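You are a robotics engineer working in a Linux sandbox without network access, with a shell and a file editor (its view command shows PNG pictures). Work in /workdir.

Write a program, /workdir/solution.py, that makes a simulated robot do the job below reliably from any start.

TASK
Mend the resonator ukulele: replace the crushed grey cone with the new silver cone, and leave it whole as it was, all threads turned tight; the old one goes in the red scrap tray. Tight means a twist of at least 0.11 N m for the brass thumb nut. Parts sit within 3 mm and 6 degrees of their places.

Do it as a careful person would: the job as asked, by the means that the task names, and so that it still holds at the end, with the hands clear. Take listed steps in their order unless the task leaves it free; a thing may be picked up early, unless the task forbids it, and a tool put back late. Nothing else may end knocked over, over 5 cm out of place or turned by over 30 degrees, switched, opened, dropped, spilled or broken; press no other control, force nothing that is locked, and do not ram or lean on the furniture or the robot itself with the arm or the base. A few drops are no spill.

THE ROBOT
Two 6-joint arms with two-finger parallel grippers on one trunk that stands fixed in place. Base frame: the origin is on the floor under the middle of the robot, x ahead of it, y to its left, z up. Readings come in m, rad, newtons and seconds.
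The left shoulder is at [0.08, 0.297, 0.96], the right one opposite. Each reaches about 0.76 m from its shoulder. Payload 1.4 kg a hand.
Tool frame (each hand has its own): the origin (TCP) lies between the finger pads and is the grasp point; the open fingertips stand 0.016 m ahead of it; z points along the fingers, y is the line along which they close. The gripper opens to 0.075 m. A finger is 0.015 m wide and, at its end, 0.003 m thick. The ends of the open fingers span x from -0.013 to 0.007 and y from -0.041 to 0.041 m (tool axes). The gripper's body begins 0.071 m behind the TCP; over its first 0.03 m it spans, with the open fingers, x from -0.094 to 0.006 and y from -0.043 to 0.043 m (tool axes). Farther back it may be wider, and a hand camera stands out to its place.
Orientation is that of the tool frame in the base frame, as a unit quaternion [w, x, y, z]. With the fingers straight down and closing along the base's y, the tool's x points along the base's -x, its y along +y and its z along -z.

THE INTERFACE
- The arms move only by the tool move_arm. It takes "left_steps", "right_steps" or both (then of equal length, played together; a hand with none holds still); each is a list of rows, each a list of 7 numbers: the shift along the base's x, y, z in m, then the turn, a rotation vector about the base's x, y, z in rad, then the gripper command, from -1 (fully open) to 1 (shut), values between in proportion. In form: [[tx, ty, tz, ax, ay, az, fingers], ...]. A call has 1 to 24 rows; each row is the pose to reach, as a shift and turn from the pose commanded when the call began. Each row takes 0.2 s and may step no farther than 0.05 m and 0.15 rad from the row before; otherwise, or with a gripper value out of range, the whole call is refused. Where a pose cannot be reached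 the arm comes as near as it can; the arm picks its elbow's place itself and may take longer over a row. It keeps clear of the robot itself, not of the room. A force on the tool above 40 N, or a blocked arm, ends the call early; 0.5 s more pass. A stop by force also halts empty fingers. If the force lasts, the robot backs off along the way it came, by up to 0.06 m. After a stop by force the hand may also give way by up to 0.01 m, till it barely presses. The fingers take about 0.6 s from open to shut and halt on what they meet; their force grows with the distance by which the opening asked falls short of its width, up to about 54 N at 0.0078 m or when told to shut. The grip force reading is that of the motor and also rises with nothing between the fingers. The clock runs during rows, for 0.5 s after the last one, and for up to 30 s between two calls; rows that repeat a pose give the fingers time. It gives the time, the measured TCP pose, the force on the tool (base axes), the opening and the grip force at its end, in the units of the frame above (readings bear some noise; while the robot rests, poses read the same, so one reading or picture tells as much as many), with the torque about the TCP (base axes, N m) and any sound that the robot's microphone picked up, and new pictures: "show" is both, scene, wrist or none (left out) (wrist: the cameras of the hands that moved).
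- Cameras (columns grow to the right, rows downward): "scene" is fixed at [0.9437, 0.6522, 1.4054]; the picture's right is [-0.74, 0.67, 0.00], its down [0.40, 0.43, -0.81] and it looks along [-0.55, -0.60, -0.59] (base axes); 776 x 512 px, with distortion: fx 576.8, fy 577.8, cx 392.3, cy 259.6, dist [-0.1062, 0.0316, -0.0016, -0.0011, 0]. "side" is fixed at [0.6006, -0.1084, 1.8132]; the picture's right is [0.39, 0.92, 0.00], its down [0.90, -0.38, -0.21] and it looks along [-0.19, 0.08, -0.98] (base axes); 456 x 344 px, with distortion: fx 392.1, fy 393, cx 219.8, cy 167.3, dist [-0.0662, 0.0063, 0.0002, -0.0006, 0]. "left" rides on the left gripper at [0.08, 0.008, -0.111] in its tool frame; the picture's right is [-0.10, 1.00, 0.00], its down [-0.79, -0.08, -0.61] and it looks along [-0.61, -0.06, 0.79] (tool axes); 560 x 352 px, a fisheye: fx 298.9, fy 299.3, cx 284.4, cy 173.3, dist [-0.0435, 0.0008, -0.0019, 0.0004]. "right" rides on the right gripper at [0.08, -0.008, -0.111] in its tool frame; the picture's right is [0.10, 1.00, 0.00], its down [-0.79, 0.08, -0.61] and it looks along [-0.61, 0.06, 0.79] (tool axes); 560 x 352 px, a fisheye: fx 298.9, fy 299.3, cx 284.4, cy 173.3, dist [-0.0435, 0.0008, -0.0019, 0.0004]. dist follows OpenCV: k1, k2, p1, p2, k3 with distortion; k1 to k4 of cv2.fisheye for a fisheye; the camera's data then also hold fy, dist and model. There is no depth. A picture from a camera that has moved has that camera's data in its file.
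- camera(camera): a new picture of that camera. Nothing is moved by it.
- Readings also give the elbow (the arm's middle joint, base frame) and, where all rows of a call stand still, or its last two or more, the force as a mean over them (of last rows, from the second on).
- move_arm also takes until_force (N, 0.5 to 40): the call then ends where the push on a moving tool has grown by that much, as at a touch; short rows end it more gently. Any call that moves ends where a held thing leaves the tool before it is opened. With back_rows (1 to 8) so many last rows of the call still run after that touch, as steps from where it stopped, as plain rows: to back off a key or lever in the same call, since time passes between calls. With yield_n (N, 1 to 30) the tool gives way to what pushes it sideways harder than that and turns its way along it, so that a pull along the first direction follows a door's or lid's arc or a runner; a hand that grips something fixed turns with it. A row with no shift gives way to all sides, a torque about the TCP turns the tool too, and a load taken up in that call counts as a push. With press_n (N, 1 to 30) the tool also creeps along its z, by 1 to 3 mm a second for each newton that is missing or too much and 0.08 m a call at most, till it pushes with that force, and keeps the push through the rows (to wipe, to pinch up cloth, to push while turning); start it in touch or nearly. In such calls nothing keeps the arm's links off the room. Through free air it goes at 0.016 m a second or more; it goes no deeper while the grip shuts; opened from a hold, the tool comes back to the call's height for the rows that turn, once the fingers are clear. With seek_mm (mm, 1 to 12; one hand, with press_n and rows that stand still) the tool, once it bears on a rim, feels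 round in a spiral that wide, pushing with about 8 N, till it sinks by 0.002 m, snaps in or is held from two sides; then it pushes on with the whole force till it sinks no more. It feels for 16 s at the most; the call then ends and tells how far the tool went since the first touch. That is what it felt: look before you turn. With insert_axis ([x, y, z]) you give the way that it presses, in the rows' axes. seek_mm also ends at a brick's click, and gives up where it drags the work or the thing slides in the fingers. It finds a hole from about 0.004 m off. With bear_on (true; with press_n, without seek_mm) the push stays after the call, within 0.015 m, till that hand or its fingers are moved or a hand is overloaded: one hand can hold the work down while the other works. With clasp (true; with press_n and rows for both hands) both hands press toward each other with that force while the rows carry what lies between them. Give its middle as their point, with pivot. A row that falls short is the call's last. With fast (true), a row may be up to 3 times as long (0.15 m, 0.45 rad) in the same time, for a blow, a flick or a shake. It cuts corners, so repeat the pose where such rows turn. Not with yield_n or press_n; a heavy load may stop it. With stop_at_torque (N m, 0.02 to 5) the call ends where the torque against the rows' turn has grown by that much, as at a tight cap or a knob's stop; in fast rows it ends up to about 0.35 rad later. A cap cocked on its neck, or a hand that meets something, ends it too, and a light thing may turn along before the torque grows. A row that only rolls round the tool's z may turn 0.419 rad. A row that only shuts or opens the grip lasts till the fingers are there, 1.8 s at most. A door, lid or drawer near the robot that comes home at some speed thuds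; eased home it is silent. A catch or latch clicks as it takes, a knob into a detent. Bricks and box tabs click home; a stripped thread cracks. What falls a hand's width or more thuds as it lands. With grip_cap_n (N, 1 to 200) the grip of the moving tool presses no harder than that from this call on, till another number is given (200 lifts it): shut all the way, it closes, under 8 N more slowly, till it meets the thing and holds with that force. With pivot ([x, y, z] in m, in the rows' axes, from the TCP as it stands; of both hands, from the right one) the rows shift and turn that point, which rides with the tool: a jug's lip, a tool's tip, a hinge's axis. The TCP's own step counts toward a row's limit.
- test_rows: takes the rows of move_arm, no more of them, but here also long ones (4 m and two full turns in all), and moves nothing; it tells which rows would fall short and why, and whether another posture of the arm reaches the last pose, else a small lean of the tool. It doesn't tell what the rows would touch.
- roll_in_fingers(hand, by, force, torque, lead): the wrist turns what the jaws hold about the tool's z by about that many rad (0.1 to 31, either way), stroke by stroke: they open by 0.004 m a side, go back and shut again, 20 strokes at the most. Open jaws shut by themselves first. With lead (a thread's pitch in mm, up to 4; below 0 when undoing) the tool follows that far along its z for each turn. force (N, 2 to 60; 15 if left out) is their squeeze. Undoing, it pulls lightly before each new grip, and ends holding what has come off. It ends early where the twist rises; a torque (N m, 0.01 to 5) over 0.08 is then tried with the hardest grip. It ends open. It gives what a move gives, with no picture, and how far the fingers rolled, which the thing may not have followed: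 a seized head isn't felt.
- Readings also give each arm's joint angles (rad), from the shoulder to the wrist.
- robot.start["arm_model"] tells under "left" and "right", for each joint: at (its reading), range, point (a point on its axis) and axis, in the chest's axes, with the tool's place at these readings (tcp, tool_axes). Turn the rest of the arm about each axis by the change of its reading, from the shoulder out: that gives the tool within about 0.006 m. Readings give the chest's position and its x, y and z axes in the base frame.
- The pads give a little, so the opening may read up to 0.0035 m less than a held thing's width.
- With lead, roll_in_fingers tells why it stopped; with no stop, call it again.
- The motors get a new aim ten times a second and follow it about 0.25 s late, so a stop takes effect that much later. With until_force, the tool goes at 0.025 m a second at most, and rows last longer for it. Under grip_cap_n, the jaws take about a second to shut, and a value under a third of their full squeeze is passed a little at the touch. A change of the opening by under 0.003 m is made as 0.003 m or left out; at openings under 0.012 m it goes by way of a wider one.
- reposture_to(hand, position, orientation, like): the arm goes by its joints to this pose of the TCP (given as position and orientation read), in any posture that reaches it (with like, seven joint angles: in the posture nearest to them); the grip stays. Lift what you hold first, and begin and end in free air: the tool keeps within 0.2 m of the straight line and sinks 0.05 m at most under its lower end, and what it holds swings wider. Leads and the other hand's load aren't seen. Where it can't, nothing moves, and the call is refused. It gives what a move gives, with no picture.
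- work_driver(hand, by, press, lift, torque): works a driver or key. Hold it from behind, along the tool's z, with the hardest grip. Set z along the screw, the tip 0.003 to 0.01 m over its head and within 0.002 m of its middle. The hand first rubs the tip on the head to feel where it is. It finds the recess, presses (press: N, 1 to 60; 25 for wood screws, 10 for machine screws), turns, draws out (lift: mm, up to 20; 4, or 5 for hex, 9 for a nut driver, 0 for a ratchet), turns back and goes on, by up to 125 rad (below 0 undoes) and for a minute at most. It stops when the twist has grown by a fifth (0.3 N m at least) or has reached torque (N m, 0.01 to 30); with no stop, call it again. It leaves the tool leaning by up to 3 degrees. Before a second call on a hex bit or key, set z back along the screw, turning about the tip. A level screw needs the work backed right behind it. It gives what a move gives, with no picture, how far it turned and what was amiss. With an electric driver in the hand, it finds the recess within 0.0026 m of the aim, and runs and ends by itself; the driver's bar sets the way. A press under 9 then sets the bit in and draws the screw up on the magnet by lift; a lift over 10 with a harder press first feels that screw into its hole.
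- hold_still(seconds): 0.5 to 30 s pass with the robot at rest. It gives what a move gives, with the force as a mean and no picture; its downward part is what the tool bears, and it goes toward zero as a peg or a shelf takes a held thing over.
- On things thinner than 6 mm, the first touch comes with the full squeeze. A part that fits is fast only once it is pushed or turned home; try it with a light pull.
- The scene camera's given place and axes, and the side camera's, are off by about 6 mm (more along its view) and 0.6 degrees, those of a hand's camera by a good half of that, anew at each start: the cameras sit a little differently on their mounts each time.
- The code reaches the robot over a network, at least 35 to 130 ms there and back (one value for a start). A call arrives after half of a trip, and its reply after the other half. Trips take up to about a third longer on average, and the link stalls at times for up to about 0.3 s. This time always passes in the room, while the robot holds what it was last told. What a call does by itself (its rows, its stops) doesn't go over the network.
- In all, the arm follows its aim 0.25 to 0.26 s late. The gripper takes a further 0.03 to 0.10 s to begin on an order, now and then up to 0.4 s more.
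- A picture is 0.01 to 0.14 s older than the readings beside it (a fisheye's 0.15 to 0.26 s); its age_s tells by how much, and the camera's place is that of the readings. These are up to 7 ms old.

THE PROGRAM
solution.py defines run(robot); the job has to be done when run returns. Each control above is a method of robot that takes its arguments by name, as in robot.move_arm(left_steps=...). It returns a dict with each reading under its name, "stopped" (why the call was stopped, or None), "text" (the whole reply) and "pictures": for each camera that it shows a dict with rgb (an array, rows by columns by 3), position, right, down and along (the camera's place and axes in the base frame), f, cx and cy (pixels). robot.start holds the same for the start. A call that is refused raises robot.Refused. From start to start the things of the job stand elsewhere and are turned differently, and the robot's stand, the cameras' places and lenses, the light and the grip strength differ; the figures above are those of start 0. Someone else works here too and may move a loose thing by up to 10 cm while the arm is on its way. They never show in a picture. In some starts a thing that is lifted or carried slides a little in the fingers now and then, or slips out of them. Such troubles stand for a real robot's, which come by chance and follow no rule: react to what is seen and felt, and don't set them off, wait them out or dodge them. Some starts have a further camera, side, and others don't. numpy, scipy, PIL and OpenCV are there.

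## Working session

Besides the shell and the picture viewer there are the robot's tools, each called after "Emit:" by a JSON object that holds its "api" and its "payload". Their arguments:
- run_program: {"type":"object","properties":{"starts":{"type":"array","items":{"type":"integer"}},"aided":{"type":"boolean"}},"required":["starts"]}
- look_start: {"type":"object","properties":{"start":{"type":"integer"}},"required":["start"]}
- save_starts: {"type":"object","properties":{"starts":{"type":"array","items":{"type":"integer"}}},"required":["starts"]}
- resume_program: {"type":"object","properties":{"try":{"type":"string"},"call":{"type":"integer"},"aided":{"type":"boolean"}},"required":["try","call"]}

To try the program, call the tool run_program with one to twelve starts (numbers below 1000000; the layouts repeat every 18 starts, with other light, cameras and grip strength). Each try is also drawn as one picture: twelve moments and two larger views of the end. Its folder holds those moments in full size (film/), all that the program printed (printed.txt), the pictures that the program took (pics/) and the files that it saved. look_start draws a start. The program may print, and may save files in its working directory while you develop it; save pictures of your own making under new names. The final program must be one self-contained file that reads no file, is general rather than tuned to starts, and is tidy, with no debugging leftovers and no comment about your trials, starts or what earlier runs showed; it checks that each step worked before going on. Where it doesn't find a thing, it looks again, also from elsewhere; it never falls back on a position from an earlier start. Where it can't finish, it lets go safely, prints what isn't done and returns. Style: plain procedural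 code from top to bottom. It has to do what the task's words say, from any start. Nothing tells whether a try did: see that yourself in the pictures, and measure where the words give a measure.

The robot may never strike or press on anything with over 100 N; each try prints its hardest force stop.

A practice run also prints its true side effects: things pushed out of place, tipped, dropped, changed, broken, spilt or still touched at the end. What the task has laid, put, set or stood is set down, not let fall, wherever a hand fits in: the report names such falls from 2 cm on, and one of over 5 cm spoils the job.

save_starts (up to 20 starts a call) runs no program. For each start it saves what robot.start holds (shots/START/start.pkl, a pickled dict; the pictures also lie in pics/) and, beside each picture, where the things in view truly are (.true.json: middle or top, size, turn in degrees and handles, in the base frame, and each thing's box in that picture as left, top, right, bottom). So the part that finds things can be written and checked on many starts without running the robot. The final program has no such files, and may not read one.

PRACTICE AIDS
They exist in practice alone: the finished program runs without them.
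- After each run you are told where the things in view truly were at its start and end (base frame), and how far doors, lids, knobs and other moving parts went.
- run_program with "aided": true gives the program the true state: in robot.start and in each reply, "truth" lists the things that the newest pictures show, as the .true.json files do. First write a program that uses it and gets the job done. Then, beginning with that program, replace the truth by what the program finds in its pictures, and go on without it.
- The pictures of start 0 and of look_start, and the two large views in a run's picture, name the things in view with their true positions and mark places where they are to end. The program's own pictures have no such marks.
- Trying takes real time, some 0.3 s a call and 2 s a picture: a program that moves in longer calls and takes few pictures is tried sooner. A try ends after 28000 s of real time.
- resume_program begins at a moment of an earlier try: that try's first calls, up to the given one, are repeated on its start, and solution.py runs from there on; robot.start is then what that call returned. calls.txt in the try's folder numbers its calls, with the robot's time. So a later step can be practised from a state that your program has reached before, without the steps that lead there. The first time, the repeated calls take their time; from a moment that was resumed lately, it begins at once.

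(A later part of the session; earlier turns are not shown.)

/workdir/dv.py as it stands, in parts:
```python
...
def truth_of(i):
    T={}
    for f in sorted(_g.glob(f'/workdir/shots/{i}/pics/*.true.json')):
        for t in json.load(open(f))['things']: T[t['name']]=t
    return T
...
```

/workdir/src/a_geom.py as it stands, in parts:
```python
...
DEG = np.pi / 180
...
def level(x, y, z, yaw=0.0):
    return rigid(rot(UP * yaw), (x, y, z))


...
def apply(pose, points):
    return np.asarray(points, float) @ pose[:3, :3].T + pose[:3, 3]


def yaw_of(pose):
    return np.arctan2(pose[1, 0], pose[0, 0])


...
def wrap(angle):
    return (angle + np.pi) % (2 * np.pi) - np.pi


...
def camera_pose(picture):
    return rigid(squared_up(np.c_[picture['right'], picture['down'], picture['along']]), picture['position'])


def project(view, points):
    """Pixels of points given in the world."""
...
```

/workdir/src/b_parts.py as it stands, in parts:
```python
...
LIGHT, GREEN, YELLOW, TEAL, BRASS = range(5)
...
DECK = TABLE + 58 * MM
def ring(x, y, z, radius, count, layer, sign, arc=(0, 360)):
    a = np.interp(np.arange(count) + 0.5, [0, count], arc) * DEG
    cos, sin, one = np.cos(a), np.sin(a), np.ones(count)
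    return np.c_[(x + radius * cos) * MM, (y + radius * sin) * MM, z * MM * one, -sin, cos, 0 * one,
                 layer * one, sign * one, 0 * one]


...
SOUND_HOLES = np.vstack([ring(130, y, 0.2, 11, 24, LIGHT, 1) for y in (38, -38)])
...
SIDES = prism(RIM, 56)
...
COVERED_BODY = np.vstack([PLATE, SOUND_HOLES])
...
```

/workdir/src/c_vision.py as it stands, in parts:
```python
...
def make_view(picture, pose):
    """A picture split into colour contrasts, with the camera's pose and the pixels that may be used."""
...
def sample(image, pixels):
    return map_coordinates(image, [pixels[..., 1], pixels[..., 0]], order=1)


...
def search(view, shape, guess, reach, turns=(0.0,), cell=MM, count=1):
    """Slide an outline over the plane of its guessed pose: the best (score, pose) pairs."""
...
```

View /workdir/v/a.png

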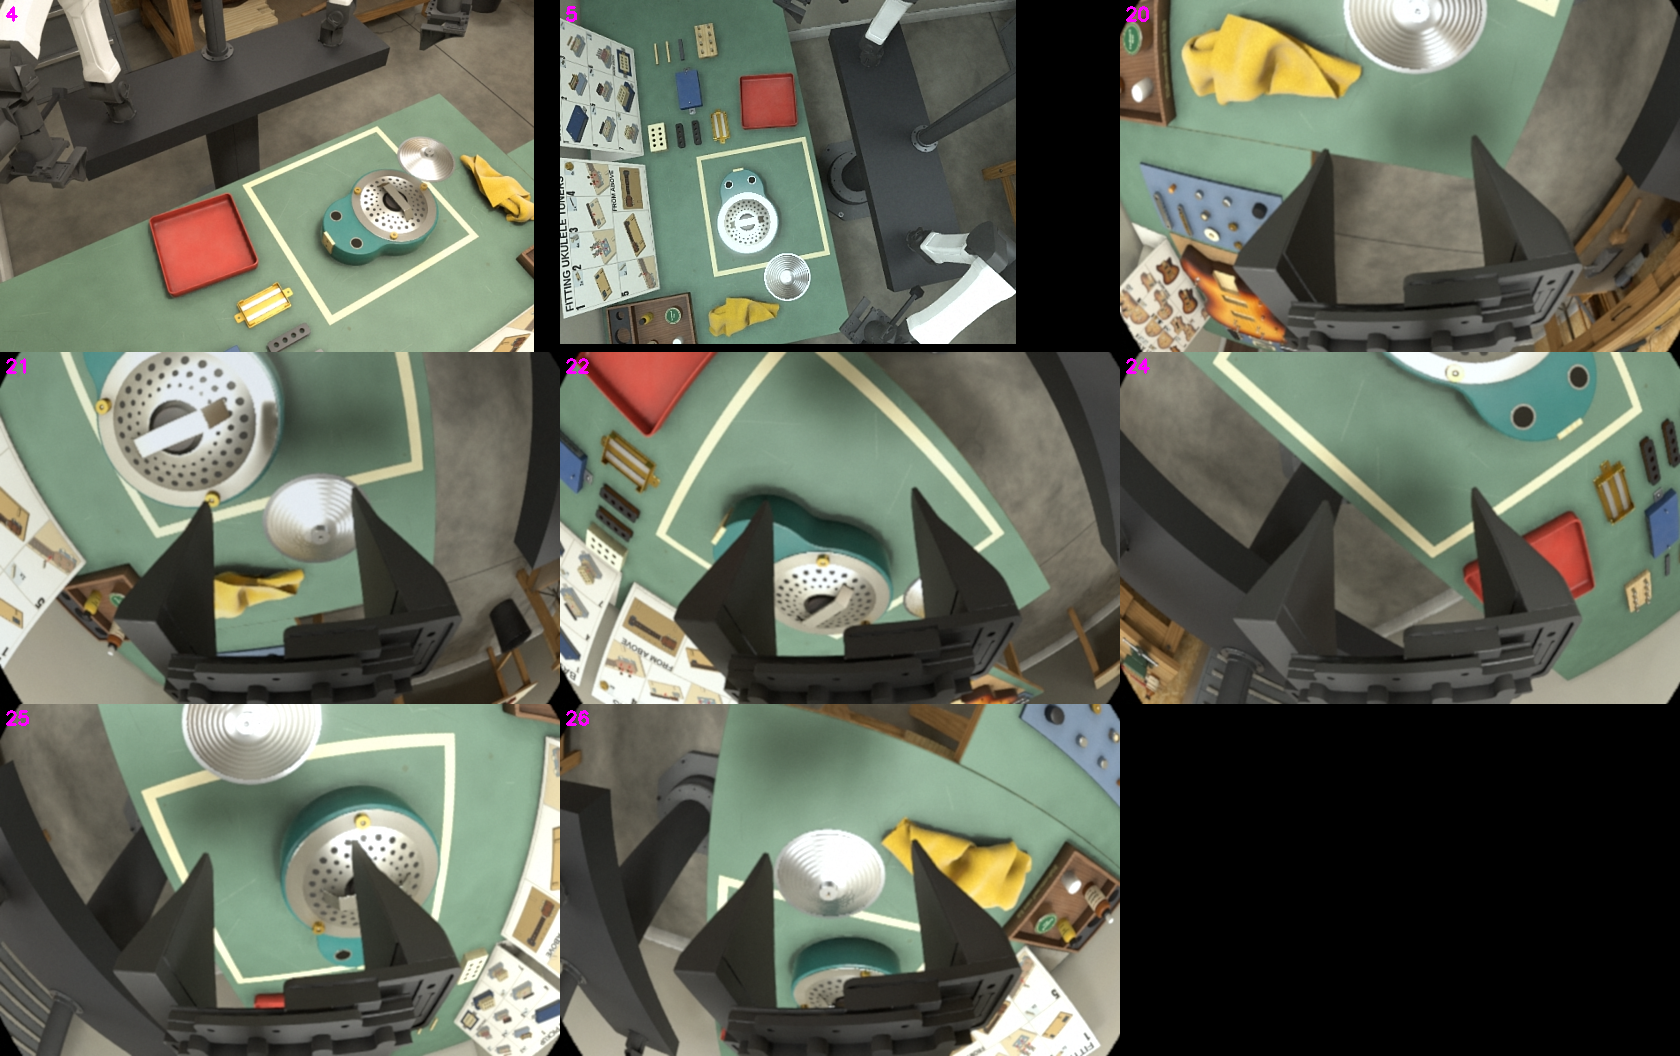

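```bash
cd /workdir && cat > t26.py <<'E'
from dv import *
for i in range(18):
    st=pickle.load(open(f'shots/{i}/start.pkl','rb')); T=truth_of(i); t=T['silver cover plate']; B=level(*t['centre'][:2],DECK,t['yaw']*DEG); o=[]
    for cam in ('scene','side','left'):
        p=st['pictures'][cam]; v=make_view(p,camera_pose(p)); L=np.log(v.rgb+10); a=L[...,1]-L[...,0]; b=L[...,1]-L[...,2]
        u=project(v,apply(B,[[0.13,0,0],[0.125,0.01,0],[0.14,-0.01,0]]))
        g=(a>0.08)&(a<0.6)&(b>-0.05)&(b<0.5)
        o.append('%s deck %.2f %.2f mat %.2f %.2f (%.2f)'%(cam,np.median(sample(a,u)),np.median(sample(b,u)),np.median(a[g]),np.median(b[g]),g.mean()))
    print(i,' | '.join(o))
E
python3 t26.py
```

```text
0 scene deck 0.61 0.10 mat 0.13 0.21 (0.29) | side deck 0.27 0.07 mat 0.18 0.18 (0.38) | left deck -0.14 0.21 mat 0.10 0.23 (0.18)
1 scene deck 0.52 0.05 mat 0.14 0.15 (0.26) | side deck 0.18 0.04 mat 0.18 0.17 (0.37) | left deck -0.05 0.17 mat 0.20 0.17 (0.37)
2 scene deck 0.62 0.01 mat 0.23 0.12 (0.28) | side deck 0.55 -0.01 mat 0.23 0.09 (0.41) | left deck 0.58 0.04 mat 0.19 0.14 (0.37)
3 scene deck 0.51 0.02 mat 0.23 0.12 (0.40) | side deck 0.48 0.03 mat 0.20 0.14 (0.30) | left deck 0.62 0.01 mat 0.23 0.12 (0.42)
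4 scene deck 0.60 0.08 mat 0.20 0.20 (0.25) | side deck 0.50 0.06 mat 0.21 0.17 (0.31) | left deck -0.05 0.14 mat 0.19 0.19 (0.27)
5 scene deck 0.55 0.04 mat 0.20 0.15 (0.32) | side deck 0.03 -0.00 mat 0.23 0.14 (0.36) | left deck 0.63 0.03 mat 0.20 0.13 (0.40)
6 scene deck 0.41 0.01 mat 0.24 0.13 (0.34) | side deck 0.57 0.02 mat 0.25 0.12 (0.24) | left deck 0.65 0.03 mat 0.27 0.13 (0.40)
7 scene deck 0.48 0.08 mat 0.15 0.19 (0.35) | side deck 0.32 0.01 mat 0.25 0.14 (0.32) | left deck 0.52 0.05 mat 0.19 0.15 (0.32)
8 scene deck 0.63 0.05 mat 0.19 0.15 (0.32) | side deck 0.09 0.02 mat 0.18 0.15 (0.34) | left deck 0.55 0.02 mat 0.23 0.13 (0.39)
9 scene deck 0.63 0.04 mat 0.23 0.14 (0.24) | side deck 0.50 0.03 mat 0.19 0.14 (0.37) | left deck 0.43 0.03 mat 0.22 0.12 (0.28)
10 scene deck 0.35 0.05 mat 0.17 0.15 (0.37) | side deck -0.01 0.03 mat 0.17 0.17 (0.26) | left deck 0.54 0.07 mat 0.15 0.17 (0.34)
11 scene deck 0.53 0.06 mat 0.16 0.17 (0.29) | side deck 0.01 0.03 mat 0.21 0.16 (0.36) | left deck 0.58 0.08 mat 0.15 0.18 (0.40)
12 scene deck 0.13 0.03 mat 0.18 0.16 (0.24) | side deck 0.55 0.01 mat 0.24 0.12 (0.30) | left deck -0.05 0.15 mat 0.15 0.18 (0.32)
13 scene deck 0.65 0.04 mat 0.23 0.14 (0.31) | side deck 0.16 0.07 mat 0.13 0.20 (0.30) | left deck 0.01 0.16 mat 0.21 0.19 (0.30)
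14 scene deck 0.54 -0.01 mat 0.21 0.09 (0.32) | side deck 0.19 -0.04 mat 0.22 0.08 (0.28) | left deck 0.61 -0.06 mat 0.22 0.04 (0.34)
15 scene deck 0.68 -0.03 mat 0.27 0.07 (0.35) | side deck 0.22 -0.02 mat 0.24 0.10 (0.33) | left deck 0.66 -0.04 mat 0.26 0.07 (0.40)
16 scene deck 0.63 0.05 mat 0.23 0.15 (0.31) | side deck 0.18 -0.02 mat 0.21 0.10 (0.37) | left deck 0.01 0.05 mat 0.21 0.10 (0.44)
17 scene deck 0.50 0.02 mat 0.19 0.12 (0.26) | side deck 0.25 0.02 mat 0.20 0.14 (0.24) | left deck 0.47 0.06 mat 0.21 0.15 (0.33)
```

```bash
cd /workdir && cat > t22.py <<'E'
from dv import *
RIMP=ring(0, 0, 1.7, 94.3, 72, GREEN, 1); MID=ring(0, 0, 11.4, 27.7, 24, LIGHT, 1)
V={'a':np.vstack([SIDES,SOUND_HOLES,RIMP,MID]),'b':np.vstack([SIDES,COVERED_BODY])}
for i in range(18):
    st=pickle.load(open(f'shots/{i}/start.pkl','rb')); T=truth_of(i)
    for cam in ('scene','side'):
        p=st['pictures'][cam]; v=make_view(p,camera_pose(p)); out=[]; t=time.time()
        for k,S in V.items():
            f=search(v,S,level(0.45,0.1,DECK),0.45,np.arange(-180,180,4)*DEG,cell=0.003,count=6)
            tt=T['silver cover plate']; e=[norm(g[:2,3]-tt['centre'][:2])*1e3 for _,g in f]
            other=[(s,x) for (s,g),x in zip(f,e) if norm((g-f[0][1])[:2,3])>0.03][:1]
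            out.append('%.2f(%3.0f) y%4.0f '%(f[0][0],e[0],wrap(yaw_of(f[0][1])-tt['yaw']*DEG)/DEG)+''.join('%.2f(%3.0f)'%o for o in other))
        print(i,cam[:4],' | '.join(out),'%.1fs'%(time.time()-t))
E
python3 t22.py
```

```text
0 scen 0.69(  7) y   0 0.29(268) | 0.48(  7) y   0 0.12( 72) 1.7s
0 side 0.58(  4) y   0 0.23(117) | 0.44(  4) y   0 0.10(262) 1.7s
1 scen 0.47(  9) y   0 0.24(402) | 0.39(  9) y   0 0.11( 43) 1.8s
1 side 0.51( 11) y   0 0.25(143) | 0.49( 11) y   0 0.10(161) 1.8s
2 scen 0.65( 11) y   0 0.31(268) | 0.53(  8) y   0 0.11(261) 1.7s
2 side 0.55(  6) y   0 0.29(270) | 0.46(  6) y   0 0.11(109) 1.8s
3 scen 0.55( 13) y   1 0.24(351) | 0.41( 11) y  29 0.13( 71) 1.7s
3 side 0.57(  3) y   1 0.27(265) | 0.38(  4) y   1 0.10( 93) 1.8s
4 scen 0.67( 11) y  -2 0.32(255) | 0.46(  8) y   2 0.12(249) 1.7s
4 side 0.66(  6) y   2 0.24(257) | 0.45(  8) y   2 0.11( 96) 1.7s
5 scen 0.69( 13) y   0 0.27(206) | 0.51( 11) y   0 0.10(364) 1.7s
5 side 0.40(  9) y   0 0.24(368) | 0.44(  5) y   0 0.11( 99) 1.7s
6 scen 0.65( 12) y   0 0.26(252) | 0.53( 12) y   0 0.12( 55) 1.6s
6 side 0.49(  4) y   0 0.27(408) | 0.40(  6) y   0 0.11( 55) 1.7s
7 scen 0.57( 15) y   1 0.25(440) | 0.39( 16) y   1 0.12( 43) 1.7s
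7 side 0.56(  2) y   1 0.26(265) | 0.41(  2) y   1 0.11(364) 1.8s
8 scen 0.65( 25) y   2 0.29(239) | 0.48( 23) y   2 0.11(237) 1.9s
8 side 0.38(  5) y  -2 0.26(506) | 0.34(  3) y  -2 0.11(328) 1.7s
9 scen 0.67(  8) y   2 0.29(230) | 0.45(  7) y   2 0.12( 65) 1.7s
9 side 0.67(  5) y   2 0.24(267) | 0.47(  8) y   2 0.10( 59) 1.6s
10 scen 0.56( 12) y   2 0.28(269) | 0.45( 12) y   2 0.11( 54) 1.7s
10 side 0.38( 10) y   2 0.24(114) | 0.39( 10) y   2 0.10(508) 1.7s
11 scen 0.49( 24) y  -1 0.25(386) | 0.40( 27) y  -1 0.11( 67) 1.7s
11 side 0.32(  3) y -17 0.25(127) | 0.39(  2) y  -1 0.11( 89) 1.7s
12 scen 0.56(  3) y  -1 0.23(366) | 0.49(  5) y  -1 0.11( 48) 1.6s
12 side 0.54(  4) y  -1 0.28(266) | 0.39(  4) y  -1 0.10(102) 1.6s
13 scen 0.69( 18) y   2 0.28(275) | 0.50( 18) y   2 0.11( 84) 1.7s
13 side 0.46(  9) y  -2 0.26(267) | 0.36(  9) y  -2 0.10( 47) 1.8s
14 scen 0.60(  9) y   3 0.27(165) | 0.46(  7) y  -1 0.10(120) 1.8s
14 side 0.47(  6) y  -1 0.23(263) | 0.36(  4) y  -1 0.10(446) 1.7s
15 scen 0.67( 16) y  -1 0.30(263) | 0.56( 16) y  -1 0.12( 67) 1.7s
15 side 0.50(  3) y  -1 0.24(128) | 0.40(  5) y  -1 0.10(453) 1.6s
16 scen 0.69( 10) y   3 0.32(342) | 0.47(  8) y  -1 0.11(335) 1.7s
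16 side 0.50(  5) y  -1 0.24(398) | 0.40(  4) y  -1 0.09(277) 1.7s
17 scen 0.54(  7) y  -1 0.26(271) | 0.45(  7) y  -1 0.11( 63) 1.8s
17 side 0.41(  4) y  -1 0.26(379) | 0.45(  1) y  -1 0.12( 51) 1.8s
```

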